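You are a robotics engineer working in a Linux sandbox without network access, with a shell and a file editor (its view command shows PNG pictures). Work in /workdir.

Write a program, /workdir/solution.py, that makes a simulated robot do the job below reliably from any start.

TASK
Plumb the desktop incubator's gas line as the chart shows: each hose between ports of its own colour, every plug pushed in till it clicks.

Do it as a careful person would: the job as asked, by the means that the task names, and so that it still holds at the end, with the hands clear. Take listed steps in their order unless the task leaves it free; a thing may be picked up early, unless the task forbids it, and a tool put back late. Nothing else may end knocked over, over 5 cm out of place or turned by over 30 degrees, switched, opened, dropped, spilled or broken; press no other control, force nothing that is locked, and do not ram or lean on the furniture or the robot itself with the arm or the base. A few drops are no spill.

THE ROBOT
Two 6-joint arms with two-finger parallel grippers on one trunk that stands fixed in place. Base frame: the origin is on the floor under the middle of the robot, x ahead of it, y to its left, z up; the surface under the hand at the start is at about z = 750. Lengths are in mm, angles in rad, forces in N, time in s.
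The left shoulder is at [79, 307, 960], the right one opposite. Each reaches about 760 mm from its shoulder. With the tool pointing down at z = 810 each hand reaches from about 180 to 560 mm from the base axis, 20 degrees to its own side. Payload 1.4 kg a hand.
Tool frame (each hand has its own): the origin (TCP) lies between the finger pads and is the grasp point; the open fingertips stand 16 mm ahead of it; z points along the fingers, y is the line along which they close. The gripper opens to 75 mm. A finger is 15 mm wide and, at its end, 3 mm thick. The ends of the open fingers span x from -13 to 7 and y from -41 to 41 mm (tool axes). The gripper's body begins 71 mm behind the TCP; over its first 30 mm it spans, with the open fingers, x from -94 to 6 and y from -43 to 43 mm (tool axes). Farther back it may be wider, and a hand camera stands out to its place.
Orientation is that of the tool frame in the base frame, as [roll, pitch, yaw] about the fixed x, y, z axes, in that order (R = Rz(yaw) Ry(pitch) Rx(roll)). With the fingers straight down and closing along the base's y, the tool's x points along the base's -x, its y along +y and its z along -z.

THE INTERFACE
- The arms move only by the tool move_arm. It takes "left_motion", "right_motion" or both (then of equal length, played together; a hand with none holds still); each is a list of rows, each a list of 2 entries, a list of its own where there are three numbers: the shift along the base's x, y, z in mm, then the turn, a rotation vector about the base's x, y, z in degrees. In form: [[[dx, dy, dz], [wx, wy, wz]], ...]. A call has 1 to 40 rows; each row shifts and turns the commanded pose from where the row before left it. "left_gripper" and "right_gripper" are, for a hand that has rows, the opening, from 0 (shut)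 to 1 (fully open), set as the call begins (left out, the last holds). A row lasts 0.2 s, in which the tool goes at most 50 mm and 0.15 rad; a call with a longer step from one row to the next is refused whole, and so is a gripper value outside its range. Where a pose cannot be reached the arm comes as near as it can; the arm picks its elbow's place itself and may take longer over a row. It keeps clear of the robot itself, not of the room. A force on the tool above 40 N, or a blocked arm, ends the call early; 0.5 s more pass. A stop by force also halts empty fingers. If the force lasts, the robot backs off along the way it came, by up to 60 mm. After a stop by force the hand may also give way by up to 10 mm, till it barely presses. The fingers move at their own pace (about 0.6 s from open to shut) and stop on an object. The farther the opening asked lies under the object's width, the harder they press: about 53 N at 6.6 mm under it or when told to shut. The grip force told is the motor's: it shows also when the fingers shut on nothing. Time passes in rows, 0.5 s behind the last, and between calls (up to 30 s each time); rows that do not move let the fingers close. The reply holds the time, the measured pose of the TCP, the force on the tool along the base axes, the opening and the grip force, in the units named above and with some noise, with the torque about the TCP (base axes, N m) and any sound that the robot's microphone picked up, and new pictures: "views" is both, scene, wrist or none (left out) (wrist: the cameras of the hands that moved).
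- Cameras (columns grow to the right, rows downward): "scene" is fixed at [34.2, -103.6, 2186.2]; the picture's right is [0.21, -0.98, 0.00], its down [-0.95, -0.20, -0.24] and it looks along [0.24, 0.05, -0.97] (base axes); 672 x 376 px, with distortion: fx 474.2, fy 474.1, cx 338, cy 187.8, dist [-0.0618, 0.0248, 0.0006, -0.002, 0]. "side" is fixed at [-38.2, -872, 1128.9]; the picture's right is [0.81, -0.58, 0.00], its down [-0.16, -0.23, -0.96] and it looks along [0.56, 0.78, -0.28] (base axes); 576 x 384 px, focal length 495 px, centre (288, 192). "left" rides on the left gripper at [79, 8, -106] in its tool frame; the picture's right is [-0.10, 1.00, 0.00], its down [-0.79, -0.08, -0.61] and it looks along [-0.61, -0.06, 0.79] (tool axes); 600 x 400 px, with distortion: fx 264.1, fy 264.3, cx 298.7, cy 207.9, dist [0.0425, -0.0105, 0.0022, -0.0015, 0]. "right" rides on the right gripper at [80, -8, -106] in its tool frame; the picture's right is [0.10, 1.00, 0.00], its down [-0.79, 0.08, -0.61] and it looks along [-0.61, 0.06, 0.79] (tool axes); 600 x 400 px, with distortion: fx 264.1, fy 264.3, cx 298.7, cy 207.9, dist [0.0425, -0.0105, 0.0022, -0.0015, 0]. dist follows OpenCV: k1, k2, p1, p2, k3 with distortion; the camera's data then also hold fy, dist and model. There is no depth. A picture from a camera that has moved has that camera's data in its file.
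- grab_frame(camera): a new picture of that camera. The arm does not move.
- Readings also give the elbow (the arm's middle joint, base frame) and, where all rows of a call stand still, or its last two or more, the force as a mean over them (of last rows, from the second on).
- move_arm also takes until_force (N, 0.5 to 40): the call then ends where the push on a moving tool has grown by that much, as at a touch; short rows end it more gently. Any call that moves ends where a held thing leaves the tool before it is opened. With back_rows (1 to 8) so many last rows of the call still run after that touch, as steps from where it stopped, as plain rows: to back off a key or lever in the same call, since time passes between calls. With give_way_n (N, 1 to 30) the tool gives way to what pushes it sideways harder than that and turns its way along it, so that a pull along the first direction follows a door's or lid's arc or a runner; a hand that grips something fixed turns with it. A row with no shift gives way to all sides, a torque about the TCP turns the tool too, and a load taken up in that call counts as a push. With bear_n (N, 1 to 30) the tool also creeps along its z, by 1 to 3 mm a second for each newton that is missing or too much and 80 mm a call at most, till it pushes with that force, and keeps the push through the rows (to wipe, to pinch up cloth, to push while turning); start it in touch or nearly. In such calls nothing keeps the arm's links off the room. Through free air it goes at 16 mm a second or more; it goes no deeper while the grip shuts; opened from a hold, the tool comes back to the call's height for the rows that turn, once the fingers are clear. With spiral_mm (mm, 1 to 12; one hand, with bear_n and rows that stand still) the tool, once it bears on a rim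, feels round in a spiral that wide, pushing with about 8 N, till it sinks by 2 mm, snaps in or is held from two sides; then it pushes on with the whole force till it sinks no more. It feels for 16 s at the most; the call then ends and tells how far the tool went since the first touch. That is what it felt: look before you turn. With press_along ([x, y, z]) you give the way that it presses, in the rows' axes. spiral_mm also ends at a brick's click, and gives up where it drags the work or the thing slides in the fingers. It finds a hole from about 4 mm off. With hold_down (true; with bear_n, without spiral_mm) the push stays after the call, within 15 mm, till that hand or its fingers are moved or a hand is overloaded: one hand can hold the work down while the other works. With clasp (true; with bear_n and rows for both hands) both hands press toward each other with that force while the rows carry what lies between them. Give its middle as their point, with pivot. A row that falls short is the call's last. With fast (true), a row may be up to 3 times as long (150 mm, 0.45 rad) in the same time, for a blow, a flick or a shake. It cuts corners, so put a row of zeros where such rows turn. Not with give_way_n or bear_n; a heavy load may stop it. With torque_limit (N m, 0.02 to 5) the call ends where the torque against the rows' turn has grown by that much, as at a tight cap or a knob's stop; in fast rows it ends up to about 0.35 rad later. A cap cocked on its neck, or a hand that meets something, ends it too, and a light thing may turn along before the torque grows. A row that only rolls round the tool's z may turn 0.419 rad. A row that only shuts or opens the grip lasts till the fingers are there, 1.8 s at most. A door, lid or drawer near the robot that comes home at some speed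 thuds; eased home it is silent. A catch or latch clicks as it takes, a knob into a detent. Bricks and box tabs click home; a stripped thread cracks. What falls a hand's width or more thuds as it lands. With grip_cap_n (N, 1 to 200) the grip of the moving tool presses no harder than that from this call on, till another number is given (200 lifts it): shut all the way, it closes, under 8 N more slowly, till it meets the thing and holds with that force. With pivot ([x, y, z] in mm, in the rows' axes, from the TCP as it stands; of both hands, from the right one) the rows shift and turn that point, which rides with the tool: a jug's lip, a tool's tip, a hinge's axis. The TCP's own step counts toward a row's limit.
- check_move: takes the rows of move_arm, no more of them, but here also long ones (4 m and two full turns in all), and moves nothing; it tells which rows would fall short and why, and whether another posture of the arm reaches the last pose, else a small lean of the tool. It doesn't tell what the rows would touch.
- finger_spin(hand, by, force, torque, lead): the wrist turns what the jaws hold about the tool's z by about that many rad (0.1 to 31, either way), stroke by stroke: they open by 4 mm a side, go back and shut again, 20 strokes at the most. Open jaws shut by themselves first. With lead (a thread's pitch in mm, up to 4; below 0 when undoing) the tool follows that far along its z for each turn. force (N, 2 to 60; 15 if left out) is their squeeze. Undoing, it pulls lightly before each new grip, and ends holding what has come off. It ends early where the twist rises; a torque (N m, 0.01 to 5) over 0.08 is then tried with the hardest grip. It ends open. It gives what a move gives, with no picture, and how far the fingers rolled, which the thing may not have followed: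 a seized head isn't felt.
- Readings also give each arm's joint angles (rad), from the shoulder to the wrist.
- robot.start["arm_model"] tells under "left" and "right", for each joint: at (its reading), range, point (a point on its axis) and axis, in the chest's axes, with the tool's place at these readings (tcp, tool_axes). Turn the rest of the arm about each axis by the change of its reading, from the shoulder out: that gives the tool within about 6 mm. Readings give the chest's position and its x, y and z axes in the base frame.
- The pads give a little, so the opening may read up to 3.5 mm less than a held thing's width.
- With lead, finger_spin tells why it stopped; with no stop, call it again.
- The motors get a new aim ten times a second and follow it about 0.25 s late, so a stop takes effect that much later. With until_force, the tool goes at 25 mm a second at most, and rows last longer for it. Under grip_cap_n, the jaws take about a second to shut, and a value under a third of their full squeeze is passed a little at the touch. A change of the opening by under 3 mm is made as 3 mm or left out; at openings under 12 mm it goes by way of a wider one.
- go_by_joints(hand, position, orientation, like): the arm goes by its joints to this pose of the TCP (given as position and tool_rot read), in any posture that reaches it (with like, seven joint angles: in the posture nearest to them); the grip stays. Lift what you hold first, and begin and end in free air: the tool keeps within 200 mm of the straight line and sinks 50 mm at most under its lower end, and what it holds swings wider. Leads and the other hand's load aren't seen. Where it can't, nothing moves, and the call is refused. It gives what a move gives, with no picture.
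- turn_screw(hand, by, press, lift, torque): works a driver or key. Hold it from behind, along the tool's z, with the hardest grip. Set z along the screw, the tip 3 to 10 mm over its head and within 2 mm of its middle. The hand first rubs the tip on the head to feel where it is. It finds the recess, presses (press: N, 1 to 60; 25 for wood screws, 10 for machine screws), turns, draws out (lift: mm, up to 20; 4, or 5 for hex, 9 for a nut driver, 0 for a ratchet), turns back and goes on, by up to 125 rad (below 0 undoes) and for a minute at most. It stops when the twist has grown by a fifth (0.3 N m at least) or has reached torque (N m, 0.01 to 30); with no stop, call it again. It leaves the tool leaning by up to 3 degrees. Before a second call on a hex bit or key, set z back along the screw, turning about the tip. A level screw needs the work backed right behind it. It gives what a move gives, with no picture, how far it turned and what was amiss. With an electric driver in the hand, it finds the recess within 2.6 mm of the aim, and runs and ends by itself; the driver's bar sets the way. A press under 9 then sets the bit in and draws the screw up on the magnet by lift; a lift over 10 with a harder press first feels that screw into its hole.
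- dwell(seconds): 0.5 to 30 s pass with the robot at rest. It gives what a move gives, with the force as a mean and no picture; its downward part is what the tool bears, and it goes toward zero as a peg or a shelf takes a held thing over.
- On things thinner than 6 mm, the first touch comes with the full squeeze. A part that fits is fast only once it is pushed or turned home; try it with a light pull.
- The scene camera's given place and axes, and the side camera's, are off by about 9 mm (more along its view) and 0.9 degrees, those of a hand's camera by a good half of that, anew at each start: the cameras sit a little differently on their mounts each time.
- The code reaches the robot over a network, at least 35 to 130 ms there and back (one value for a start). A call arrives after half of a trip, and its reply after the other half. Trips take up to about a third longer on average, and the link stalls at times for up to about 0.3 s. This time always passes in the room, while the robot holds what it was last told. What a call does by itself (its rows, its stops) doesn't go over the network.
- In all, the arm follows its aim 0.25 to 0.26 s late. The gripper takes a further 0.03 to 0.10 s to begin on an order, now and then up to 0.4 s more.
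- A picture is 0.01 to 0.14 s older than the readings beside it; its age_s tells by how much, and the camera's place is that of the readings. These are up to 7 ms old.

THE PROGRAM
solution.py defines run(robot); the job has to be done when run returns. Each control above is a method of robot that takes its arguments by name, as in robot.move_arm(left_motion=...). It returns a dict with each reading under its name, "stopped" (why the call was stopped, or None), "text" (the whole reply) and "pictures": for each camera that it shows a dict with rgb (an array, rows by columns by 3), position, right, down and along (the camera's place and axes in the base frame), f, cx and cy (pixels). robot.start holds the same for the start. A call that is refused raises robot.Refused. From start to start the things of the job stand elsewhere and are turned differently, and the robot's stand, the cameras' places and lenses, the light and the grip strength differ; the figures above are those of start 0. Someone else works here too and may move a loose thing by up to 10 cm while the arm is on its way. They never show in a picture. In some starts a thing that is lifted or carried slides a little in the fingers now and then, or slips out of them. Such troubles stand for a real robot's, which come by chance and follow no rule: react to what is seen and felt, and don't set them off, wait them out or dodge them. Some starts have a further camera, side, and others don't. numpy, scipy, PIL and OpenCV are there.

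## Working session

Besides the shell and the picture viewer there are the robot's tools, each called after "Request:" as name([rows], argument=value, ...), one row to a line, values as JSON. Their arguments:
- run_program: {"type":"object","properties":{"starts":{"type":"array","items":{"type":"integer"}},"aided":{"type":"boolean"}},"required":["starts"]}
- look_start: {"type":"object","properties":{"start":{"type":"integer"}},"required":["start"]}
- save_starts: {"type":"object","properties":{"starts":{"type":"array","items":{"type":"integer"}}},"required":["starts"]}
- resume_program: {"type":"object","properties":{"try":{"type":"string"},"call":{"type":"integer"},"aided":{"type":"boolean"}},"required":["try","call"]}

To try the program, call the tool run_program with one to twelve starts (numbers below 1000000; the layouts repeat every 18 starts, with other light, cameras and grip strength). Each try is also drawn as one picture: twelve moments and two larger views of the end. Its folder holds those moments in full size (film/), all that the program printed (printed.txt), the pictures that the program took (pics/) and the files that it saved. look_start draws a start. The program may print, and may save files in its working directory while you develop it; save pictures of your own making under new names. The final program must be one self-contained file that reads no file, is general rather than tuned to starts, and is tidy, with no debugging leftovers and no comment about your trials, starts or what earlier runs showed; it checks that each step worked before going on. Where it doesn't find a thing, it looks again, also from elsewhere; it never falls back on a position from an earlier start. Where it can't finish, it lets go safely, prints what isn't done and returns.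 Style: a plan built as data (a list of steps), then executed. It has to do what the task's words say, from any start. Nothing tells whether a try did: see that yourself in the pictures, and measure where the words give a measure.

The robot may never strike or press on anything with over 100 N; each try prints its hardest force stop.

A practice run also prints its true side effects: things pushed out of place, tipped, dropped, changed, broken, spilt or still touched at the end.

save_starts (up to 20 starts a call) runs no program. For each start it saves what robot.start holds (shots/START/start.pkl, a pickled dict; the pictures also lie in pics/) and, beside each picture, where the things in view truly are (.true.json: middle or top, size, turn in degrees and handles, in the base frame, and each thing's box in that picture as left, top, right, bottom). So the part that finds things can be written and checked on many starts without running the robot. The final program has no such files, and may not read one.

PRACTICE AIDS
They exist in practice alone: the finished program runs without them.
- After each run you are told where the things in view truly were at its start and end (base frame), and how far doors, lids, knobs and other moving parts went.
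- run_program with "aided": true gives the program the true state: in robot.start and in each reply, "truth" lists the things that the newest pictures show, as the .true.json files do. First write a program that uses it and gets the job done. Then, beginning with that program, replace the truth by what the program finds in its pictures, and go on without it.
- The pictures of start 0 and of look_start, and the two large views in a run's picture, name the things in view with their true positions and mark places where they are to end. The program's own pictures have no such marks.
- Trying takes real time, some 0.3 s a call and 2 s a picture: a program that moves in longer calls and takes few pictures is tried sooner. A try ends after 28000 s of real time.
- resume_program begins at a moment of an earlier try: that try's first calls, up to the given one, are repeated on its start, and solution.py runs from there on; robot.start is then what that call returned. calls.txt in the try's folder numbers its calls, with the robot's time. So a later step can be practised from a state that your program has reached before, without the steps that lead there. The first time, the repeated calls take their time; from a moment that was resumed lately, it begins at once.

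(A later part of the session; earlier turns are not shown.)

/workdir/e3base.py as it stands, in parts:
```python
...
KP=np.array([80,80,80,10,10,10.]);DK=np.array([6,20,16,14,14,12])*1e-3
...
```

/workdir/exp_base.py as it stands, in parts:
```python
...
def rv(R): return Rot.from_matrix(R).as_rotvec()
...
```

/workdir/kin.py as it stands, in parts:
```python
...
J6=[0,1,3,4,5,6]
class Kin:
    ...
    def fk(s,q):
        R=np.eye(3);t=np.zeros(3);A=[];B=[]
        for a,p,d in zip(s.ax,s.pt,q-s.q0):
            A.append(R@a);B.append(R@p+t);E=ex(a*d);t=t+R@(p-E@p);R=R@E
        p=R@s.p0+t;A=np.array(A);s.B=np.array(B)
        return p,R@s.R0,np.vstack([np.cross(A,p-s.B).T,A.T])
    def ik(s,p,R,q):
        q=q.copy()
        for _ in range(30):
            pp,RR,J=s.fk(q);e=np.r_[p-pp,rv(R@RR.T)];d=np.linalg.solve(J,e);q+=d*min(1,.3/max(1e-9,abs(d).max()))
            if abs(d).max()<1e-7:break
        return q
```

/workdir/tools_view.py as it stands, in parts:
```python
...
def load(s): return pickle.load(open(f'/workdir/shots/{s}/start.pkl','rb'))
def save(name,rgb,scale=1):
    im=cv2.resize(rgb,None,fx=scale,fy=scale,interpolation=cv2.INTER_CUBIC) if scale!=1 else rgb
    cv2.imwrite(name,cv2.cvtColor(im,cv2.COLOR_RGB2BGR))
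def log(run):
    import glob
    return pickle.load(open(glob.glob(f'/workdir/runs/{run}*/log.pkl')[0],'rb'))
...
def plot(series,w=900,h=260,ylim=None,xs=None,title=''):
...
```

Request:
run_program(starts=[0,2,3,4,5,7,10,11,13,14,15,16])

```text
start 0: the program crashed; ended at 35 s after 27 calls; force stops 0; side effects: none; picture: runs/011_start0/film.png
truly, at the start (base frame, mm): black gas hose middle [296.0, 367.0, 753.0]; black hose plug middle [410.0, 384.0, 758.0], turned -97.0 degrees; black hose plug middle [404.0, 325.0, 758.0], turned -97.0 degrees; black gas hose middle [252.0, 131.0, 753.0]; black hose plug middle [361.0, 94.0, 758.0], turned -124.0 degrees; black hose plug middle [328.0, 44.0, 758.0], turned -124.0 degrees; yellow gas hose middle [349.0, 232.0, 753.0]; yellow hose plug middle [465.0, 207.0, 758.0], turned -117.0 degrees; yellow hose plug middle [438.0, 153.0, 758.0], turned -117.0 degrees; blue gas hose middle [349.0, -29.0, 753.0]; blue hose plug middle [467.0, -14.0, 758.0], turned -97.0 degrees; blue hose plug middle [460.0, -74.0, 758.0], turned -97.0 degrees; green gas hose middle [255.0, -294.0, 753.0]; green hose plug middle [360.0, -246.0, 758.0], turned -80.0 degrees; green hose plug middle [370.0, -305.0, 758.0], turned -80.0 degrees; blue gas hose middle [330.0, -429.0, 753.0]
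truly, at the end (base frame, mm): black gas hose middle [296.0, 367.0, 753.0]; black hose plug middle [410.0, 384.0, 758.0], turned -97.0 degrees; black hose plug middle [404.0, 325.0, 758.0], turned -97.0 degrees; black gas hose middle [252.0, 131.0, 753.0]; black hose plug middle [361.0, 94.0, 758.0], turned -124.0 degrees; black hose plug middle [328.0, 44.0, 758.0], turned -124.0 degrees; yellow gas hose middle [349.0, 232.0, 753.0]; yellow hose plug middle [465.0, 207.0, 758.0], turned -117.0 degrees; yellow hose plug middle [438.0, 153.0, 758.0], turned -117.0 degrees; blue gas hose middle [349.0, -29.0, 753.0]; blue hose plug middle [467.0, -14.0, 758.0], turned -97.0 degrees; blue hose plug middle [460.0, -74.0, 758.0], turned -97.0 degrees; green gas hose middle [255.0, -294.0, 753.0]; green hose plug middle [360.0, -246.0, 758.0], turned -80.0 degrees; green hose plug middle [370.0, -305.0, 758.0], turned -80.0 degrees; blue gas hose middle [330.0, -429.0, 753.0]
Traceback (most recent call last):
  File "solution.py", line 124, in run
    go(a,s,*P);a.path([a.qc],tag='view',views='wrist')
    ~~^^^^^^^^
  File "solution.py", line 119, in go
    a.travel(np.array([x,s*y,z],float),tool(s*yaw,pitch),step=35,**k)
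    ~~~~~~~~^^^^^^^^^^^^^^^^^^^^^^^^^^^^^^^^^^^^^^^^^^^^^^^^^^^^^^^^^
  File "solution.py", line 75, in travel
    return s.path(qs,**k)
           ~~~~~~^^^^^^^^
  File "solution.py", line 66, in path
    s.qc=qs[-1];d=s.call(rows,quiet=True,**k);LOG[-1]['qc']=s.qc.copy()
                  ~~~~~~^^^^^^^^^^^^^^^^^^^^^
  File "solution.py", line 15, in call
    d=s.r.move_arm(**a,**k);s.read(d)
Refused: row 1 steps farther than a row can; nothing moved

start 2: the program crashed; ended at 10 s after 9 calls; force stops 0; side effects: none; picture: runs/011_start2/film.png
truly, at the start (base frame, mm): black gas hose middle [368.0, 460.0, 753.0]; black hose plug middle [481.0, 485.0, 758.0], turned -92.0 degrees; black hose plug middle [478.0, 426.0, 758.0], turned -92.0 degrees; black gas hose middle [343.0, 217.0, 753.0]; black hose plug middle [458.0, 229.0, 758.0], turned -100.0 degrees; black hose plug middle [448.0, 169.0, 758.0], turned -100.0 degrees; yellow gas hose middle [290.0, 302.0, 753.0]; yellow hose plug middle [405.0, 332.0, 758.0], turned -90.0 degrees; yellow hose plug middle [405.0, 272.0, 758.0], turned -90.0 degrees; blue gas hose middle [346.0, 43.0, 753.0]; blue hose plug middle [461.0, 74.0, 758.0], turned -90.0 degrees; blue hose plug middle [461.0, 14.0, 758.0], turned -90.0 degrees; green gas hose middle [359.0, -103.0, 753.0]; green hose plug middle [455.0, -39.0, 758.0], turned -71.0 degrees; green hose plug middle [474.0, -95.0, 758.0], turned -71.0 degrees; blue gas hose middle [395.0, -425.0, 753.0]
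truly, at the end (base frame, mm): black gas hose middle [368.0, 460.0, 753.0]; black hose plug middle [481.0, 485.0, 758.0], turned -92.0 degrees; black hose plug middle [478.0, 426.0, 758.0], turned -92.0 degrees; black gas hose middle [343.0, 217.0, 753.0]; black hose plug middle [458.0, 229.0, 758.0], turned -100.0 degrees; black hose plug middle [448.0, 169.0, 758.0], turned -100.0 degrees; yellow gas hose middle [290.0, 302.0, 753.0]; yellow hose plug middle [405.0, 332.0, 758.0], turned -90.0 degrees; yellow hose plug middle [405.0, 272.0, 758.0], turned -90.0 degrees; blue gas hose middle [346.0, 43.0, 753.0]; blue hose plug middle [461.0, 74.0, 758.0], turned -90.0 degrees; blue hose plug middle [461.0, 14.0, 758.0], turned -90.0 degrees; green gas hose middle [359.0, -103.0, 753.0]; green hose plug middle [455.0, -39.0, 758.0], turned -71.0 degrees; green hose plug middle [474.0, -95.0, 758.0], turned -71.0 degrees; blue gas hose middle [395.0, -425.0, 753.0]
Traceback (most recent call last):
  File "solution.py", line 124, in run
    go(a,s,*P);a.path([a.qc],tag='view',views='wrist')
    ~~^^^^^^^^
  File "solution.py", line 119, in go
    a.travel(np.array([x,s*y,z],float),tool(s*yaw,pitch),step=35,**k)
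    ~~~~~~~~^^^^^^^^^^^^^^^^^^^^^^^^^^^^^^^^^^^^^^^^^^^^^^^^^^^^^^^^^
  File "solution.py", line 75, in travel
    return s.path(qs,**k)
           ~~~~~~^^^^^^^^
  File "solution.py", line 66, in path
    s.qc=qs[-1];d=s.call(rows,quiet=True,**k);LOG[-1]['qc']=s.qc.copy()
                  ~~~~~~^^^^^^^^^^^^^^^^^^^^^
  File "solution.py", line 15, in call
    d=s.r.move_arm(**a,**k);s.read(d)
Refused: row 1 steps farther than a row can; nothing moved

start 3: the program crashed; ended at 9 s after 9 calls; force stops 0; side effects: none; picture: runs/011_start3/film.png
truly, at the start (base frame, mm): black gas hose middle [311.0, 493.0, 753.0]; black hose plug middle [421.0, 457.0, 758.0], turned -123.0 degrees; black hose plug middle [388.0, 407.0, 758.0], turned -123.0 degrees; black gas hose middle [378.0, 204.0, 753.0]; black hose plug middle [497.0, 225.0, 758.0], turned -116.0 degrees; black hose plug middle [471.0, 171.0, 758.0], turned -116.0 degrees; yellow gas hose middle [310.0, 250.0, 753.0]; yellow hose plug middle [412.0, 311.0, 758.0], turned -73.0 degrees; yellow hose plug middle [429.0, 254.0, 758.0], turned -74.0 degrees; blue gas hose middle [342.0, 51.0, 753.0]; blue hose plug middle [445.0, 109.0, 758.0], turned -75.0 degrees; blue hose plug middle [460.0, 51.0, 758.0], turned -75.0 degrees; green gas hose middle [257.0, -201.0, 752.0]; green hose plug middle [355.0, -140.0, 758.0], turned -73.0 degrees; green hose plug middle [373.0, -198.0, 759.0], turned -74.0 degrees; blue gas hose middle [396.0, -284.0, 753.0]
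truly, at the end (base frame, mm): black gas hose middle [311.0, 493.0, 753.0]; black hose plug middle [421.0, 457.0, 758.0], turned -123.0 degrees; black hose plug middle [388.0, 407.0, 758.0], turned -123.0 degrees; black gas hose middle [378.0, 204.0, 753.0]; black hose plug middle [497.0, 225.0, 758.0], turned -116.0 degrees; black hose plug middle [471.0, 171.0, 758.0], turned -116.0 degrees; yellow gas hose middle [310.0, 250.0, 753.0]; yellow hose plug middle [412.0, 311.0, 758.0], turned -73.0 degrees; yellow hose plug middle [429.0, 254.0, 758.0], turned -74.0 degrees; blue gas hose middle [342.0, 51.0, 753.0]; blue hose plug middle [445.0, 109.0, 758.0], turned -75.0 degrees; blue hose plug middle [460.0, 51.0, 758.0], turned -75.0 degrees; green gas hose middle [257.0, -201.0, 752.0]; green hose plug middle [355.0, -140.0, 758.0], turned -73.0 degrees; green hose plug middle [373.0, -198.0, 759.0], turned -74.0 degrees; blue gas hose middle [396.0, -284.0, 753.0]
Traceback (most recent call last):
  File "solution.py", line 124, in run
    go(a,s,*P);a.path([a.qc],tag='view',views='wrist')
    ~~^^^^^^^^
  File "solution.py", line 119, in go
    a.travel(np.array([x,s*y,z],float),tool(s*yaw,pitch),step=35,**k)
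    ~~~~~~~~^^^^^^^^^^^^^^^^^^^^^^^^^^^^^^^^^^^^^^^^^^^^^^^^^^^^^^^^^
  File "solution.py", line 75, in travel
    return s.path(qs,**k)
           ~~~~~~^^^^^^^^
  File "solution.py", line 66, in path
    s.qc=qs[-1];d=s.call(rows,quiet=True,**k);LOG[-1]['qc']=s.qc.copy()
                  ~~~~~~^^^^^^^^^^^^^^^^^^^^^
  File "solution.py", line 15, in call
    d=s.r.move_arm(**a,**k);s.read(d)
Refused: row 1 steps farther than a row can; nothing moved

start 4: the program crashed; ended at 10 s after 9 calls; force stops 0; side effects: none; picture: runs/011_start4/film.png
truly, at the start (base frame, mm): black gas hose middle [323.0, 422.0, 753.0]; black hose plug middle [415.0, 493.0, 758.0], turned -68.0 degrees; black hose plug middle [438.0, 437.0, 758.0], turned -68.0 degrees; black gas hose middle [262.0, 275.0, 753.0]; black hose plug middle [372.0, 240.0, 758.0], turned -122.0 degrees; black hose plug middle [340.0, 190.0, 758.0], turned -122.0 degrees; yellow gas hose middle [347.0, 307.0, 753.0]; yellow hose plug middle [460.0, 291.0, 758.0], turned -105.0 degrees; yellow hose plug middle [445.0, 233.0, 758.0], turned -105.0 degrees; blue gas hose middle [377.0, 78.0, 753.0]; blue hose plug middle [492.0, 110.0, 758.0], turned -89.0 degrees; blue hose plug middle [493.0, 50.0, 758.0], turned -89.0 degrees; green gas hose middle [383.0, -28.0, 753.0]; green hose plug middle [491.0, 14.0, 758.0], turned -84.0 degrees; green hose plug middle [498.0, -46.0, 758.0], turned -84.0 degrees; blue gas hose middle [413.0, -354.0, 753.0]
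truly, at the end (base frame, mm): black gas hose middle [323.0, 422.0, 753.0]; black hose plug middle [415.0, 493.0, 758.0], turned -68.0 degrees; black hose plug middle [438.0, 437.0, 758.0], turned -68.0 degrees; black gas hose middle [262.0, 275.0, 753.0]; black hose plug middle [372.0, 240.0, 758.0], turned -122.0 degrees; black hose plug middle [340.0, 190.0, 758.0], turned -122.0 degrees; yellow gas hose middle [347.0, 307.0, 753.0]; yellow hose plug middle [460.0, 291.0, 758.0], turned -105.0 degrees; yellow hose plug middle [445.0, 233.0, 758.0], turned -105.0 degrees; blue gas hose middle [377.0, 78.0, 753.0]; blue hose plug middle [492.0, 110.0, 758.0], turned -89.0 degrees; blue hose plug middle [493.0, 50.0, 758.0], turned -89.0 degrees; green gas hose middle [383.0, -28.0, 753.0]; green hose plug middle [491.0, 14.0, 758.0], turned -84.0 degrees; green hose plug middle [498.0, -46.0, 758.0], turned -84.0 degrees; blue gas hose middle [413.0, -354.0, 753.0]
Traceback (most recent call last):
  File "solution.py", line 124, in run
    go(a,s,*P);a.path([a.qc],tag='view',views='wrist')
    ~~^^^^^^^^
  File "solution.py", line 119, in go
    a.travel(np.array([x,s*y,z],float),tool(s*yaw,pitch),step=35,**k)
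    ~~~~~~~~^^^^^^^^^^^^^^^^^^^^^^^^^^^^^^^^^^^^^^^^^^^^^^^^^^^^^^^^^
  File "solution.py", line 75, in travel
    return s.path(qs,**k)
           ~~~~~~^^^^^^^^
  File "solution.py", line 66, in path
    s.qc=qs[-1];d=s.call(rows,quiet=True,**k);LOG[-1]['qc']=s.qc.copy()
                  ~~~~~~^^^^^^^^^^^^^^^^^^^^^
  File "solution.py", line 15, in call
    d=s.r.move_arm(**a,**k);s.read(d)
Refused: row 1 steps farther than a row can; nothing moved

start 5: the program crashed; ended at 36 s after 27 calls; force stops 0; side effects: none; picture: runs/011_start5/film.png
truly, at the start (base frame, mm): black gas hose middle [282.0, 414.0, 753.0]; black hose plug middle [397.0, 409.0, 758.0], turned -108.0 degrees; black hose plug middle [379.0, 351.0, 758.0], turned -108.0 degrees; black gas hose middle [359.0, 91.0, 753.0]; black hose plug middle [440.0, 173.0, 758.0], turned -60.0 degrees; black hose plug middle [470.0, 121.0, 758.0], turned -60.0 degrees; yellow gas hose middle [341.0, 305.0, 753.0]; yellow hose plug middle [459.0, 292.0, 758.0], turned -111.0 degrees; yellow hose plug middle [438.0, 236.0, 758.0], turned -111.0 degrees; blue gas hose middle [364.0, -64.0, 756.0]; blue hose plug middle [416.0, 37.0, 758.0], turned -46.0 degrees; blue hose plug middle [466.0, 5.0, 758.0], turned -43.0 degrees; green gas hose middle [377.0, -95.0, 755.0]; green hose plug middle [493.0, -78.0, 759.0], turned -94.0 degrees; green hose plug middle [483.0, -109.0, 758.0], turned -80.0 degrees; blue gas hose middle [407.0, -404.0, 753.0]
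truly, at the end (base frame, mm): black gas hose middle [282.0, 414.0, 753.0]; black hose plug middle [397.0, 409.0, 758.0], turned -108.0 degrees; black hose plug middle [379.0, 351.0, 758.0], turned -108.0 degrees; black gas hose middle [359.0, 91.0, 753.0]; black hose plug middle [440.0, 173.0, 758.0], turned -60.0 degrees; black hose plug middle [470.0, 121.0, 758.0], turned -60.0 degrees; yellow gas hose middle [341.0, 305.0, 753.0]; yellow hose plug middle [459.0, 292.0, 758.0], turned -111.0 degrees; yellow hose plug middle [438.0, 236.0, 758.0], turned -111.0 degrees; blue gas hose middle [364.0, -64.0, 756.0]; blue hose plug middle [416.0, 37.0, 758.0], turned -46.0 degrees; blue hose plug middle [466.0, 5.0, 758.0], turned -43.0 degrees; green gas hose middle [377.0, -95.0, 755.0]; green hose plug middle [493.0, -78.0, 759.0], turned -94.0 degrees; green hose plug middle [483.0, -109.0, 758.0], turned -80.0 degrees; blue gas hose middle [407.0, -404.0, 753.0]
Traceback (most recent call last):
  File "solution.py", line 124, in run
    go(a,s,*P);a.path([a.qc],tag='view',views='wrist')
    ~~^^^^^^^^
  File "solution.py", line 119, in go
    a.travel(np.array([x,s*y,z],float),tool(s*yaw,pitch),step=35,**k)
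    ~~~~~~~~^^^^^^^^^^^^^^^^^^^^^^^^^^^^^^^^^^^^^^^^^^^^^^^^^^^^^^^^^
  File "solution.py", line 75, in travel
    return s.path(qs,**k)
           ~~~~~~^^^^^^^^
  File "solution.py", line 66, in path
    s.qc=qs[-1];d=s.call(rows,quiet=True,**k);LOG[-1]['qc']=s.qc.copy()
                  ~~~~~~^^^^^^^^^^^^^^^^^^^^^
  File "solution.py", line 15, in call
    d=s.r.move_arm(**a,**k);s.read(d)
Refused: row 1 steps farther than a row can; nothing moved

start 7: the program crashed; ended at 9 s after 9 calls; force stops 0; side effects: none; picture: runs/011_start7/film.png
truly, at the start (base frame, mm): black gas hose middle [364.0, 514.0, 753.0]; black hose plug middle [480.0, 517.0, 758.0], turned -104.0 degrees; black hose plug middle [465.0, 459.0, 758.0], turned -104.0 degrees; black gas hose middle [355.0, 227.0, 753.0]; black hose plug middle [466.0, 261.0, 758.0], turned -88.0 degrees; black hose plug middle [468.0, 201.0, 758.0], turned -88.0 degrees; yellow gas hose middle [315.0, 383.0, 753.0]; yellow hose plug middle [432.0, 363.0, 758.0], turned -115.0 degrees; yellow hose plug middle [407.0, 308.0, 758.0], turned -115.0 degrees; blue gas hose middle [299.0, 29.0, 753.0]; blue hose plug middle [374.0, 123.0, 758.0], turned -55.0 degrees; blue hose plug middle [406.0, 77.0, 758.0], turned -50.0 degrees; green gas hose middle [368.0, 23.0, 755.0]; green hose plug middle [482.0, 3.0, 758.0], turned -117.0 degrees; green hose plug middle [457.0, -53.0, 758.0], turned -116.0 degrees; blue gas hose middle [412.0, -414.0, 753.0]
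truly, at the end (base frame, mm): black gas hose middle [364.0, 514.0, 753.0]; black hose plug middle [480.0, 517.0, 758.0], turned -104.0 degrees; black hose plug middle [465.0, 459.0, 758.0], turned -104.0 degrees; black gas hose middle [355.0, 227.0, 753.0]; black hose plug middle [466.0, 261.0, 758.0], turned -88.0 degrees; black hose plug middle [468.0, 201.0, 758.0], turned -88.0 degrees; yellow gas hose middle [315.0, 383.0, 753.0]; yellow hose plug middle [432.0, 363.0, 758.0], turned -115.0 degrees; yellow hose plug middle [407.0, 308.0, 758.0], turned -115.0 degrees; blue gas hose middle [299.0, 29.0, 753.0]; blue hose plug middle [374.0, 123.0, 758.0], turned -55.0 degrees; blue hose plug middle [406.0, 77.0, 758.0], turned -50.0 degrees; green gas hose middle [368.0, 23.0, 755.0]; green hose plug middle [482.0, 3.0, 758.0], turned -117.0 degrees; green hose plug middle [457.0, -53.0, 758.0], turned -116.0 degrees; blue gas hose middle [412.0, -414.0, 753.0]
Traceback (most recent call last):
  File "solution.py", line 124, in run
    go(a,s,*P);a.path([a.qc],tag='view',views='wrist')
    ~~^^^^^^^^
  File "solution.py", line 119, in go
    a.travel(np.array([x,s*y,z],float),tool(s*yaw,pitch),step=35,**k)
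    ~~~~~~~~^^^^^^^^^^^^^^^^^^^^^^^^^^^^^^^^^^^^^^^^^^^^^^^^^^^^^^^^^
  File "solution.py", line 75, in travel
    return s.path(qs,**k)
           ~~~~~~^^^^^^^^
  File "solution.py", line 66, in path
    s.qc=qs[-1];d=s.call(rows,quiet=True,**k);LOG[-1]['qc']=s.qc.copy()
                  ~~~~~~^^^^^^^^^^^^^^^^^^^^^
  File "solution.py", line 15, in call
    d=s.r.move_arm(**a,**k);s.read(d)
Refused: row 1 steps farther than a row can; nothing moved

start 10: the program crashed; ended at 10 s after 9 calls; force stops 0; side effects: none; picture: runs/011_start10/film.png
truly, at the start (base frame, mm): black gas hose middle [331.0, 390.0, 753.0]; black hose plug middle [437.0, 437.0, 758.0], turned -81.0 degrees; black hose plug middle [446.0, 377.0, 758.0], turned -82.0 degrees; black gas hose middle [325.0, 105.0, 755.0]; black hose plug middle [428.0, 131.0, 758.0], turned 115.0 degrees; black hose plug middle [435.0, 101.0, 760.0], turned 78.0 degrees; yellow gas hose middle [366.0, 234.0, 753.0]; yellow hose plug middle [469.0, 297.0, 758.0], turned -71.0 degrees; yellow hose plug middle [482.0, 239.0, 758.0], turned -71.0 degrees; blue gas hose middle [377.0, -38.0, 753.0]; blue hose plug middle [490.0, -1.0, 758.0], turned -87.0 degrees; blue hose plug middle [493.0, -60.0, 758.0], turned -88.0 degrees; green gas hose middle [290.0, -121.0, 754.0]; green hose plug middle [398.0, -128.0, 758.0], turned -108.0 degrees; green hose plug middle [400.0, -154.0, 759.0], turned -98.0 degrees; blue gas hose middle [360.0, -475.0, 753.0]
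truly, at the end (base frame, mm): black gas hose middle [331.0, 390.0, 753.0]; black hose plug middle [437.0, 437.0, 758.0], turned -81.0 degrees; black hose plug middle [446.0, 377.0, 758.0], turned -82.0 degrees; black gas hose middle [325.0, 105.0, 755.0]; black hose plug middle [428.0, 131.0, 758.0], turned 115.0 degrees; black hose plug middle [435.0, 101.0, 760.0], turned 78.0 degrees; yellow gas hose middle [366.0, 234.0, 753.0]; yellow hose plug middle [469.0, 297.0, 758.0], turned -71.0 degrees; yellow hose plug middle [482.0, 239.0, 758.0], turned -71.0 degrees; blue gas hose middle [377.0, -38.0, 753.0]; blue hose plug middle [490.0, -1.0, 758.0], turned -87.0 degrees; blue hose plug middle [493.0, -60.0, 758.0], turned -88.0 degrees; green gas hose middle [290.0, -121.0, 754.0]; green hose plug middle [398.0, -128.0, 758.0], turned -108.0 degrees; green hose plug middle [400.0, -154.0, 759.0], turned -98.0 degrees; blue gas hose middle [360.0, -475.0, 753.0]
Traceback (most recent call last):
  File "solution.py", line 124, in run
    go(a,s,*P);a.path([a.qc],tag='view',views='wrist')
    ~~^^^^^^^^
  File "solution.py", line 119, in go
    a.travel(np.array([x,s*y,z],float),tool(s*yaw,pitch),step=35,**k)
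    ~~~~~~~~^^^^^^^^^^^^^^^^^^^^^^^^^^^^^^^^^^^^^^^^^^^^^^^^^^^^^^^^^
  File "solution.py", line 75, in travel
    return s.path(qs,**k)
           ~~~~~~^^^^^^^^
  File "solution.py", line 66, in path
    s.qc=qs[-1];d=s.call(rows,quiet=True,**k);LOG[-1]['qc']=s.qc.copy()
                  ~~~~~~^^^^^^^^^^^^^^^^^^^^^
  File "solution.py", line 15, in call
    d=s.r.move_arm(**a,**k);s.read(d)
Refused: row 1 steps farther than a row can; nothing moved

start 11: the program crashed; ended at 36 s after 27 calls; force stops 0; side effects: none; picture: runs/011_start11/film.png
truly, at the start (base frame, mm): black gas hose middle [348.0, 319.0, 753.0]; black hose plug middle [442.0, 387.0, 758.0], turned -69.0 degrees; black hose plug middle [463.0, 331.0, 758.0], turned -69.0 degrees; black gas hose middle [258.0, 86.0, 757.0]; black hose plug middle [366.0, 61.0, 758.0], turned 86.0 degrees; black hose plug middle [350.0, 35.0, 760.0], turned 51.0 degrees; yellow gas hose middle [292.0, 151.0, 753.0]; yellow hose plug middle [383.0, 224.0, 758.0], turned -66.0 degrees; yellow hose plug middle [410.0, 173.0, 758.0], turned -67.0 degrees; blue gas hose middle [260.0, -18.0, 753.0]; blue hose plug middle [378.0, -6.0, 758.0], turned -99.0 degrees; blue hose plug middle [369.0, -66.0, 758.0], turned -99.0 degrees; green gas hose middle [279.0, -143.0, 753.0]; green hose plug middle [394.0, -131.0, 758.0], turned -99.0 degrees; green hose plug middle [385.0, -190.0, 758.0], turned -99.0 degrees; blue gas hose middle [341.0, -501.0, 753.0]
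truly, at the end (base frame, mm): black gas hose middle [348.0, 319.0, 753.0]; black hose plug middle [442.0, 387.0, 758.0], turned -69.0 degrees; black hose plug middle [463.0, 331.0, 758.0], turned -69.0 degrees; black gas hose middle [258.0, 86.0, 757.0]; black hose plug middle [366.0, 61.0, 758.0], turned 86.0 degrees; black hose plug middle [350.0, 35.0, 760.0], turned 51.0 degrees; yellow gas hose middle [292.0, 151.0, 753.0]; yellow hose plug middle [383.0, 224.0, 758.0], turned -66.0 degrees; yellow hose plug middle [410.0, 173.0, 758.0], turned -67.0 degrees; blue gas hose middle [260.0, -18.0, 753.0]; blue hose plug middle [378.0, -6.0, 758.0], turned -99.0 degrees; blue hose plug middle [369.0, -66.0, 758.0], turned -99.0 degrees; green gas hose middle [279.0, -143.0, 753.0]; green hose plug middle [394.0, -131.0, 758.0], turned -99.0 degrees; green hose plug middle [385.0, -190.0, 758.0], turned -99.0 degrees; blue gas hose middle [341.0, -501.0, 753.0]
Traceback (most recent call last):
  File "solution.py", line 124, in run
    go(a,s,*P);a.path([a.qc],tag='view',views='wrist')
    ~~^^^^^^^^
  File "solution.py", line 119, in go
    a.travel(np.array([x,s*y,z],float),tool(s*yaw,pitch),step=35,**k)
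    ~~~~~~~~^^^^^^^^^^^^^^^^^^^^^^^^^^^^^^^^^^^^^^^^^^^^^^^^^^^^^^^^^
  File "solution.py", line 75, in travel
    return s.path(qs,**k)
           ~~~~~~^^^^^^^^
  File "solution.py", line 66, in path
    s.qc=qs[-1];d=s.call(rows,quiet=True,**k);LOG[-1]['qc']=s.qc.copy()
                  ~~~~~~^^^^^^^^^^^^^^^^^^^^^
  File "solution.py", line 15, in call
    d=s.r.move_arm(**a,**k);s.read(d)
Refused: row 1 steps farther than a row can; nothing moved

start 13: the program crashed; ended at 11 s after 9 calls; force stops 0; side effects: none; picture: runs/011_start13/film.png
truly, at the start (base frame, mm): black gas hose middle [355.0, 372.0, 753.0]; black hose plug middle [457.0, 426.0, 758.0], turned -77.0 degrees; black hose plug middle [471.0, 367.0, 758.0], turned -77.0 degrees; black gas hose middle [363.0, 129.0, 753.0]; black hose plug middle [470.0, 173.0, 758.0], turned -83.0 degrees; black hose plug middle [478.0, 113.0, 758.0], turned -83.0 degrees; yellow gas hose middle [285.0, 153.0, 755.0]; yellow hose plug middle [396.0, 194.0, 758.0], turned -84.0 degrees; yellow hose plug middle [402.0, 139.0, 758.0], turned -85.0 degrees; blue gas hose middle [366.0, -2.0, 753.0]; blue hose plug middle [485.0, 2.0, 758.0], turned -103.0 degrees; blue hose plug middle [472.0, -56.0, 758.0], turned -103.0 degrees; green gas hose middle [349.0, -161.0, 753.0]; green hose plug middle [448.0, -101.0, 758.0], turned -73.0 degrees; green hose plug middle [465.0, -158.0, 758.0], turned -73.0 degrees; blue gas hose middle [409.0, -431.0, 753.0]
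truly, at the end (base frame, mm): black gas hose middle [355.0, 372.0, 753.0]; black hose plug middle [457.0, 426.0, 758.0], turned -77.0 degrees; black hose plug middle [471.0, 367.0, 758.0], turned -77.0 degrees; black gas hose middle [363.0, 129.0, 753.0]; black hose plug middle [470.0, 173.0, 758.0], turned -83.0 degrees; black hose plug middle [478.0, 113.0, 758.0], turned -83.0 degrees; yellow gas hose middle [285.0, 153.0, 755.0]; yellow hose plug middle [396.0, 194.0, 758.0], turned -84.0 degrees; yellow hose plug middle [402.0, 139.0, 758.0], turned -85.0 degrees; blue gas hose middle [366.0, -2.0, 753.0]; blue hose plug middle [485.0, 2.0, 758.0], turned -103.0 degrees; blue hose plug middle [472.0, -56.0, 758.0], turned -103.0 degrees; green gas hose middle [349.0, -161.0, 753.0]; green hose plug middle [448.0, -101.0, 758.0], turned -73.0 degrees; green hose plug middle [465.0, -158.0, 758.0], turned -73.0 degrees; blue gas hose middle [409.0, -431.0, 753.0]
Traceback (most recent call last):
  File "solution.py", line 124, in run
    go(a,s,*P);a.path([a.qc],tag='view',views='wrist')
    ~~^^^^^^^^
  File "solution.py", line 119, in go
    a.travel(np.array([x,s*y,z],float),tool(s*yaw,pitch),step=35,**k)
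    ~~~~~~~~^^^^^^^^^^^^^^^^^^^^^^^^^^^^^^^^^^^^^^^^^^^^^^^^^^^^^^^^^
  File "solution.py", line 75, in travel
    return s.path(qs,**k)
           ~~~~~~^^^^^^^^
  File "solution.py", line 66, in path
    s.qc=qs[-1];d=s.call(rows,quiet=True,**k);LOG[-1]['qc']=s.qc.copy()
                  ~~~~~~^^^^^^^^^^^^^^^^^^^^^
  File "solution.py", line 15, in call
    d=s.r.move_arm(**a,**k);s.read(d)
Refused: row 1 steps farther than a row can; nothing moved

start 14: the program crashed; ended at 9 s after 9 calls; force stops 0; side effects: none; picture: runs/011_start14/film.png
truly, at the start (base frame, mm): black gas hose middle [393.0, 407.0, 753.0]; black hose plug middle [497.0, 459.0, 758.0], turned -78.0 degrees; black hose plug middle [509.0, 401.0, 758.0], turned -78.0 degrees; black gas hose middle [371.0, 141.0, 753.0]; black hose plug middle [477.0, 187.0, 758.0], turned -82.0 degrees; black hose plug middle [486.0, 128.0, 758.0], turned -82.0 degrees; yellow gas hose middle [297.0, 257.0, 753.0]; yellow hose plug middle [410.0, 293.0, 758.0], turned -86.0 degrees; yellow hose plug middle [413.0, 233.0, 758.0], turned -86.0 degrees; blue gas hose middle [379.0, 19.0, 753.0]; blue hose plug middle [492.0, 58.0, 758.0], turned -85.0 degrees; blue hose plug middle [496.0, -2.0, 758.0], turned -86.0 degrees; green gas hose middle [291.0, -67.0, 753.0]; green hose plug middle [407.0, -58.0, 758.0], turned -101.0 degrees; green hose plug middle [395.0, -117.0, 758.0], turned -101.0 degrees; blue gas hose middle [374.0, -305.0, 753.0]
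truly, at the end (base frame, mm): black gas hose middle [393.0, 407.0, 753.0]; black hose plug middle [497.0, 459.0, 758.0], turned -78.0 degrees; black hose plug middle [509.0, 401.0, 758.0], turned -78.0 degrees; black gas hose middle [371.0, 141.0, 753.0]; black hose plug middle [477.0, 187.0, 758.0], turned -82.0 degrees; black hose plug middle [486.0, 128.0, 758.0], turned -82.0 degrees; yellow gas hose middle [297.0, 257.0, 753.0]; yellow hose plug middle [410.0, 293.0, 758.0], turned -86.0 degrees; yellow hose plug middle [413.0, 233.0, 758.0], turned -86.0 degrees; blue gas hose middle [379.0, 19.0, 753.0]; blue hose plug middle [492.0, 58.0, 758.0], turned -85.0 degrees; blue hose plug middle [496.0, -2.0, 758.0], turned -86.0 degrees; green gas hose middle [291.0, -67.0, 753.0]; green hose plug middle [407.0, -58.0, 758.0], turned -101.0 degrees; green hose plug middle [395.0, -117.0, 758.0], turned -101.0 degrees; blue gas hose middle [374.0, -305.0, 753.0]
   >> ['head pan, tilt: [0.204, 1.115]']
   >> ['head pan, tilt: [0.204, 1.115]']
   >> ['head pan, tilt: [0.204, 1.115]']
   >> ['head pan, tilt: [0.204, 1.115]']
   >> ['head pan, tilt: [0.204, 1.115]']
   >> ['head pan, tilt: [0.204, 1.115]']
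   >> ['head pan, tilt: [0.204, 1.115]']
   >> ['head pan, tilt: [0.204, 1.115]']
Traceback (most recent call last):
  File "solution.py", line 124, in run
    go(a,s,*P);a.path([a.qc],tag='view',views='wrist')
    ~~^^^^^^^^
  File "solution.py", line 119, in go
    a.travel(np.array([x,s*y,z],float),tool(s*yaw,pitch),step=35,**k)
    ~~~~~~~~^^^^^^^^^^^^^^^^^^^^^^^^^^^^^^^^^^^^^^^^^^^^^^^^^^^^^^^^^
  File "solution.py", line 75, in travel
    return s.path(qs,**k)
           ~~~~~~^^^^^^^^
  File "solution.py", line 66, in path
    s.qc=qs[-1];d=s.call(rows,quiet=True,**k);LOG[-1]['qc']=s.qc.copy()
                  ~~~~~~^^^^^^^^^^^^^^^^^^^^^
  File "solution.py", line 15, in call
    d=s.r.move_arm(**a,**k);s.read(d)
Refused: row 1 steps farther than a row can; nothing moved

start 15: the program crashed; ended at 9 s after 9 calls; force stops 0; side effects: none; picture: runs/011_start15/film.png
truly, at the start (base frame, mm): black gas hose middle [296.0, 273.0, 756.0]; black hose plug middle [372.0, 359.0, 758.0], turned -56.0 degrees; black hose plug middle [398.0, 321.0, 758.0], turned -49.0 degrees; black gas hose middle [378.0, 88.0, 753.0]; black hose plug middle [493.0, 79.0, 758.0], turned -109.0 degrees; black hose plug middle [474.0, 23.0, 758.0], turned -109.0 degrees; yellow gas hose middle [285.0, 227.0, 754.0]; yellow hose plug middle [397.0, 185.0, 759.0], turned -123.0 degrees; yellow hose plug middle [379.0, 172.0, 758.0], turned -104.0 degrees; blue gas hose middle [297.0, -67.0, 753.0]; blue hose plug middle [401.0, -10.0, 758.0], turned -76.0 degrees; blue hose plug middle [416.0, -68.0, 758.0], turned -76.0 degrees; green gas hose middle [307.0, -223.0, 754.0]; green hose plug middle [427.0, -236.0, 758.0], turned -109.0 degrees; green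 hose plug middle [387.0, -305.0, 759.0], turned -117.0 degrees; blue gas hose middle [379.0, -486.0, 753.0]
truly, at the end (base frame, mm): black gas hose middle [296.0, 273.0, 756.0]; black hose plug middle [372.0, 359.0, 758.0], turned -56.0 degrees; black hose plug middle [398.0, 321.0, 758.0], turned -49.0 degrees; black gas hose middle [378.0, 88.0, 753.0]; black hose plug middle [493.0, 79.0, 758.0], turned -109.0 degrees; black hose plug middle [474.0, 23.0, 758.0], turned -109.0 degrees; yellow gas hose middle [285.0, 227.0, 754.0]; yellow hose plug middle [397.0, 185.0, 759.0], turned -123.0 degrees; yellow hose plug middle [379.0, 172.0, 758.0], turned -104.0 degrees; blue gas hose middle [297.0, -67.0, 753.0]; blue hose plug middle [401.0, -10.0, 758.0], turned -76.0 degrees; blue hose plug middle [416.0, -68.0, 758.0], turned -76.0 degrees; green gas hose middle [307.0, -223.0, 754.0]; green hose plug middle [427.0, -236.0, 758.0], turned -109.0 degrees; green hose plug middle [387.0, -305.0, 759.0], turned -117.0 degrees; blue gas hose middle [379.0, -486.0, 753.0]
Traceback (most recent call last):
  File "solution.py", line 124, in run
    go(a,s,*P);a.path([a.qc],tag='view',views='wrist')
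    ~~^^^^^^^^
  File "solution.py", line 119, in go
    a.travel(np.array([x,s*y,z],float),tool(s*yaw,pitch),step=35,**k)
    ~~~~~~~~^^^^^^^^^^^^^^^^^^^^^^^^^^^^^^^^^^^^^^^^^^^^^^^^^^^^^^^^^
  File "solution.py", line 75, in travel
    return s.path(qs,**k)
           ~~~~~~^^^^^^^^
  File "solution.py", line 66, in path
    s.qc=qs[-1];d=s.call(rows,quiet=True,**k);LOG[-1]['qc']=s.qc.copy()
                  ~~~~~~^^^^^^^^^^^^^^^^^^^^^
  File "solution.py", line 15, in call
    d=s.r.move_arm(**a,**k);s.read(d)
Refused: row 1 steps farther than a row can; nothing moved

start 16: the program crashed; ended at 36 s after 27 calls; force stops 0; side effects: none; picture: runs/011_start16/film.png
truly, at the start (base frame, mm): black gas hose middle [248.0, 421.0, 753.0]; black hose plug middle [360.0, 449.0, 758.0], turned -90.0 degrees; black hose plug middle [360.0, 389.0, 758.0], turned -91.0 degrees; black gas hose middle [255.0, 189.0, 753.0]; black hose plug middle [370.0, 186.0, 758.0], turned -105.0 degrees; black hose plug middle [354.0, 128.0, 758.0], turned -107.0 degrees; yellow gas hose middle [266.0, 335.0, 753.0]; yellow hose plug middle [385.0, 324.0, 758.0], turned -110.0 degrees; yellow hose plug middle [364.0, 268.0, 758.0], turned -110.0 degrees; blue gas hose middle [327.0, 128.0, 755.0]; blue hose plug middle [444.0, 117.0, 758.0], turned -108.0 degrees; blue hose plug middle [427.0, 67.0, 758.0], turned -108.0 degrees; green gas hose middle [294.0, -97.0, 755.0]; green hose plug middle [401.0, -42.0, 758.0], turned -74.0 degrees; green hose plug middle [399.0, -83.0, 758.0], turned -64.0 degrees; blue gas hose middle [296.0, -306.0, 753.0]
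truly, at the end (base frame, mm): black gas hose middle [248.0, 421.0, 753.0]; black hose plug middle [360.0, 449.0, 758.0], turned -90.0 degrees; black hose plug middle [360.0, 389.0, 758.0], turned -91.0 degrees; black gas hose middle [255.0, 189.0, 753.0]; black hose plug middle [370.0, 186.0, 758.0], turned -105.0 degrees; black hose plug middle [354.0, 128.0, 758.0], turned -107.0 degrees; yellow gas hose middle [266.0, 335.0, 753.0]; yellow hose plug middle [385.0, 324.0, 758.0], turned -110.0 degrees; yellow hose plug middle [364.0, 268.0, 758.0], turned -110.0 degrees; blue gas hose middle [327.0, 128.0, 755.0]; blue hose plug middle [444.0, 117.0, 758.0], turned -108.0 degrees; blue hose plug middle [427.0, 67.0, 758.0], turned -108.0 degrees; green gas hose middle [294.0, -97.0, 755.0]; green hose plug middle [401.0, -42.0, 758.0], turned -74.0 degrees; green hose plug middle [399.0, -83.0, 758.0], turned -64.0 degrees; blue gas hose middle [296.0, -306.0, 753.0]
Traceback (most recent call last):
  File "solution.py", line 124, in run
    go(a,s,*P);a.path([a.qc],tag='view',views='wrist')
    ~~^^^^^^^^
  File "solution.py", line 119, in go
    a.travel(np.array([x,s*y,z],float),tool(s*yaw,pitch),step=35,**k)
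    ~~~~~~~~^^^^^^^^^^^^^^^^^^^^^^^^^^^^^^^^^^^^^^^^^^^^^^^^^^^^^^^^^
  File "solution.py", line 75, in travel
    return s.path(qs,**k)
           ~~~~~~^^^^^^^^
  File "solution.py", line 66, in path
    s.qc=qs[-1];d=s.call(rows,quiet=True,**k);LOG[-1]['qc']=s.qc.copy()
                  ~~~~~~^^^^^^^^^^^^^^^^^^^^^
  File "solution.py", line 15, in call
    d=s.r.move_arm(**a,**k);s.read(d)
Refused: row 1 steps farther than a row can; nothing moved
```

```bash
cd /workdir; ls runs; du -sh runs; df -h . | tail -1
```

```text
002_start0
003_start0
004_start0
005_start1
006_start0
007_start0
008_start0
009_start0
010_start0
011_start0
011_start10
011_start11
011_start13
011_start14
011_start15
011_start16
011_start2
011_start3
011_start4
011_start5
011_start7
324M	runs
/dev/vda        252G  1.9G   80G   3% /
```

```bash
cd /workdir && cat > drift.py <<'E'
from tools_view import *; from kin import *
np.set_printoptions(precision=0,suppress=True,linewidth=170)
L=log('007');k=Kin(L[0]['d'],'right');KP=np.array([80,80,80,10,10,10.]);O=[];A=[];B=[]
for i,l in enumerate(L):
    if l.get('arm')=='right' and 'qc' in l:
        d=l['d'];p=np.array(d['right_position']);R=Rot.from_euler('xyz',d['right_tool_rot']).as_matrix()
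        q=k.ik(p,R,np.array(d['right_joint angles'])[J6]);J=k.fk(q)[2]
        tau=J[:3].T@d.get('right_mean force',d['right_ft_force'])/1000+J[3:].T@d['right_wrist_torque']
        e=1000*((q-l['qc'])-tau/KP);O.append(e)
        if i%4==0: print(i,l['tag'],1000*(q-l['qc']),1000*tau/KP,e)
O=np.array(O);save('tmp/a.png',plot(list(O.T),h=400))
E
python drift.py
```

```text
4 above [1. 6. 2. 1. 2. 1.] [ 0.  5.  5. 18. -3. -2.] [  1.   2.  -3. -17.   5.   3.]
8  [ -8.  32. -12. -23. -11. -12.] [  -3.   -6.  -22. -132.   -1.   15.] [ -5.  38.  10. 109. -10. -27.]
12 probe [ 21. -27.  37.  29. -21.   8.] [ 10.  19.  38. 233. -21. -19.] [  12.  -46.   -1. -204.   -0.   28.]
16 probe [ 22. -19.  30.  33. -18.  10.] [ 11.  19.  39. 238. -27. -20.] [  11.  -39.   -8. -205.    9.   30.]
20 probe [ 24. -14.  16.  43. -17.  13.] [ 12.  16.  37. 237. -26. -19.] [  12.  -30.  -21. -194.    9.   32.]
24 probe [ 23. -15.  23.  38. -18.  11.] [ 11.  15.  35. 229. -16. -19.] [  12.  -30.  -12. -191.   -2.   30.]
28 probe [ 22. -20.  27.  36. -10.  14.] [ 11.  13.  32. 212. -18. -21.] [  11.  -33.   -5. -175.    8.   36.]
32 probe [ 25. -15.  29.  28. -17.  19.] [ 11.  11.  24. 155. -24. -11.] [  14.  -26.    5. -127.    7.   30.]
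36 probe [ 25. -13.  27.  29. -16.  15.] [ 12.  17.  34. 215. -26. -21.] [  13.  -30.   -7. -186.   10.   35.]
40 probe [ 27. -18.  36.  17. -16.  19.] [ 11.   8.  24. 162. -19. -15.] [  15.  -25.   12. -145.    3.   34.]
44 probe [ 28. -13.  34.  17. -12.  22.] [ 12.  15.  33. 216. -23. -15.] [  15.  -27.    0. -198.   11.   37.]
48 probe [ 26. -13.  34.  19. -16.  19.] [ 13.  13.  32. 210. -24. -26.] [  13.  -27.    2. -191.    7.   45.]
52 probe [ 28.  -9.  34.  16. -10.  26.] [ 11.  20.  37. 223. -22. -21.] [  17.  -29.   -3. -206.   12.   47.]
56 probe [ 27. -14.  42.   9. -14.  25.] [ 11.  10.  28. 186. -18. -16.] [  16.  -24.   14. -178.    4.   41.]
60 probe [ 28. -12.  43.   5. -13.  25.] [ 15.   7.  21. 143. -33.  -9.] [  13.  -19.   22. -138.   20.   33.]
64 probe [ 29.  -4.  29.  13. -14.  27.] [ 16.  13.  31. 201. -27. -17.] [  13.  -17.   -2. -188.   13.   44.]
68 probe [27. -6. 46.  0. -9. 32.] [  9.  21.  38. 228. -23. -23.] [  18.  -28.    7. -228.   15.   55.]
72 push [  51.    4.   52.  154. -106.   21.] [ 33.  22.  52. 341. -82. -27.] [  18.  -18.   -1. -187.  -23.   49.]
76 push [  85.   21.   68.  283. -192.   23.] [  66.   33.   62.  387. -176.  -18.] [  20.  -12.    5. -104.  -16.   41.]
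80 push [ 122.   34.   91.  414. -276.   27.] [ 107.   49.   83.  502. -282.  -15.] [ 15. -15.   8. -88.   6.  42.]
84 push [ 30.  -3.  37.  74. -50.  13.] [ 26.   1.  25. 195. -51. -15.] [   4.   -3.   12. -121.    1.   28.]
```

View /workdir/tmp/a.png

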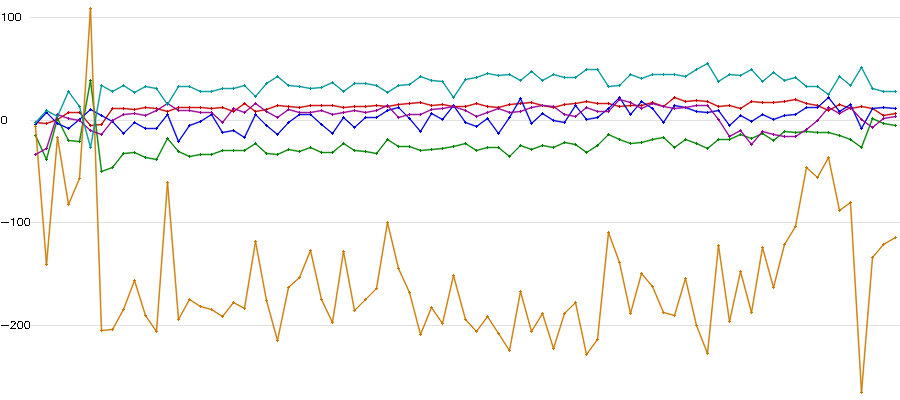

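```bash
cd /workdir && cat >> drift.py <<'E'
np.set_printoptions(precision=2)
I=[i for i,l in enumerate(L) if l['tag']=='probe'];X=[]
for i in I:
    l=L[i];d=l['d'];p=np.array(d['right_position']);R=Rot.from_euler('xyz',d['right_tool_rot']).as_matrix()
    X.append(np.r_[p-l['cp'],np.degrees(rv(R@l['cR'].T))])
X=np.array(X);print(np.polyfit(np.arange(len(X)),X,1)[0]*len(X))
import pickle
C=pickle.load(open('tmp/rows7.pkl','rb'));r=[r for r,l in C if l['tag']=='probe']
print(len(r),r[10].reshape(-1,6))
E
python drift.py | tail -16
```

```text
80 push [ 122.   34.   91.  414. -276.   27.] [ 107.   49.   83.  502. -282.  -15.] [ 15. -15.   8. -88.   6.  42.]
84 push [ 30.  -3.  37.  74. -50.  13.] [ 26.   1.  25. 195. -51. -15.] [   4.   -3.   12. -121.    1.   28.]
[-0.92  3.91 -9.77  0.65 -0.49 -0.71]
55 [[-28.3    4.82  10.48  -0.26   0.42  -0.01]
 [  0.     0.     0.     0.     0.     0.  ]
 [  0.     0.     0.     0.     0.     0.  ]
 [ -0.94  -4.49 -13.42  -1.12   2.52   1.09]
 [  2.64   0.23  -0.05   0.07   0.06   0.03]
 [  2.63   0.19  -0.06   0.07   0.06   0.03]
 [  2.61   0.15  -0.06   0.07   0.05   0.03]
 [  2.6    0.12  -0.07   0.07   0.05   0.03]
 [  2.59   0.08  -0.07   0.07   0.05   0.03]
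 [  8.1    0.28   3.53   0.51  -1.6   -0.62]
 [  8.05   0.14   3.72   0.51  -1.59  -0.64]
 [  0.     0.     0.     0.     0.     0.  ]
 [  0.     0.     0.     0.     0.     0.  ]]
```

```bash
cd /workdir && cat >> drift.py <<'E'
print('---')
r=[np.array(x) for x in r]
def tr(f): return np.polyfit(np.arange(len(r)),np.cumsum([(f(x)-x).sum(0).ravel() for x in r],0),1)[0]*len(r)
for st in (.2,.1,.05,.02,.01,np.degrees(.001),np.degrees(.0001),np.degrees(.0005)): print(round(st,4),tr(lambda x:np.round(x/st)*st))
E
python drift.py | sed -n '/---/,$p'
```

```text
---
0.2 [ -8.3    4.16  22.01 -10.16 -11.44 -10.24]
0.1 [ -3.63   2.04 -10.82   7.44  10.56  -4.74]
0.05 [ 1.67  1.28  2.82 -6.15 -2.91  6.26]
0.02 [-0.4  -0.24 -0.22 -1.23  1.36  2.16]
0.01 [ 0.03  0.19 -0.05  0.09  0.04 -0.73]
0.0573 [-0.48 -1.18  0.45 -2.39 -0.44  7.06]
0.0057 [ 0.   -0.03 -0.02 -0.2  -0.06  0.12]
0.0286 [-0.54  0.4   0.9  -2.96  0.38 -0.88]
```

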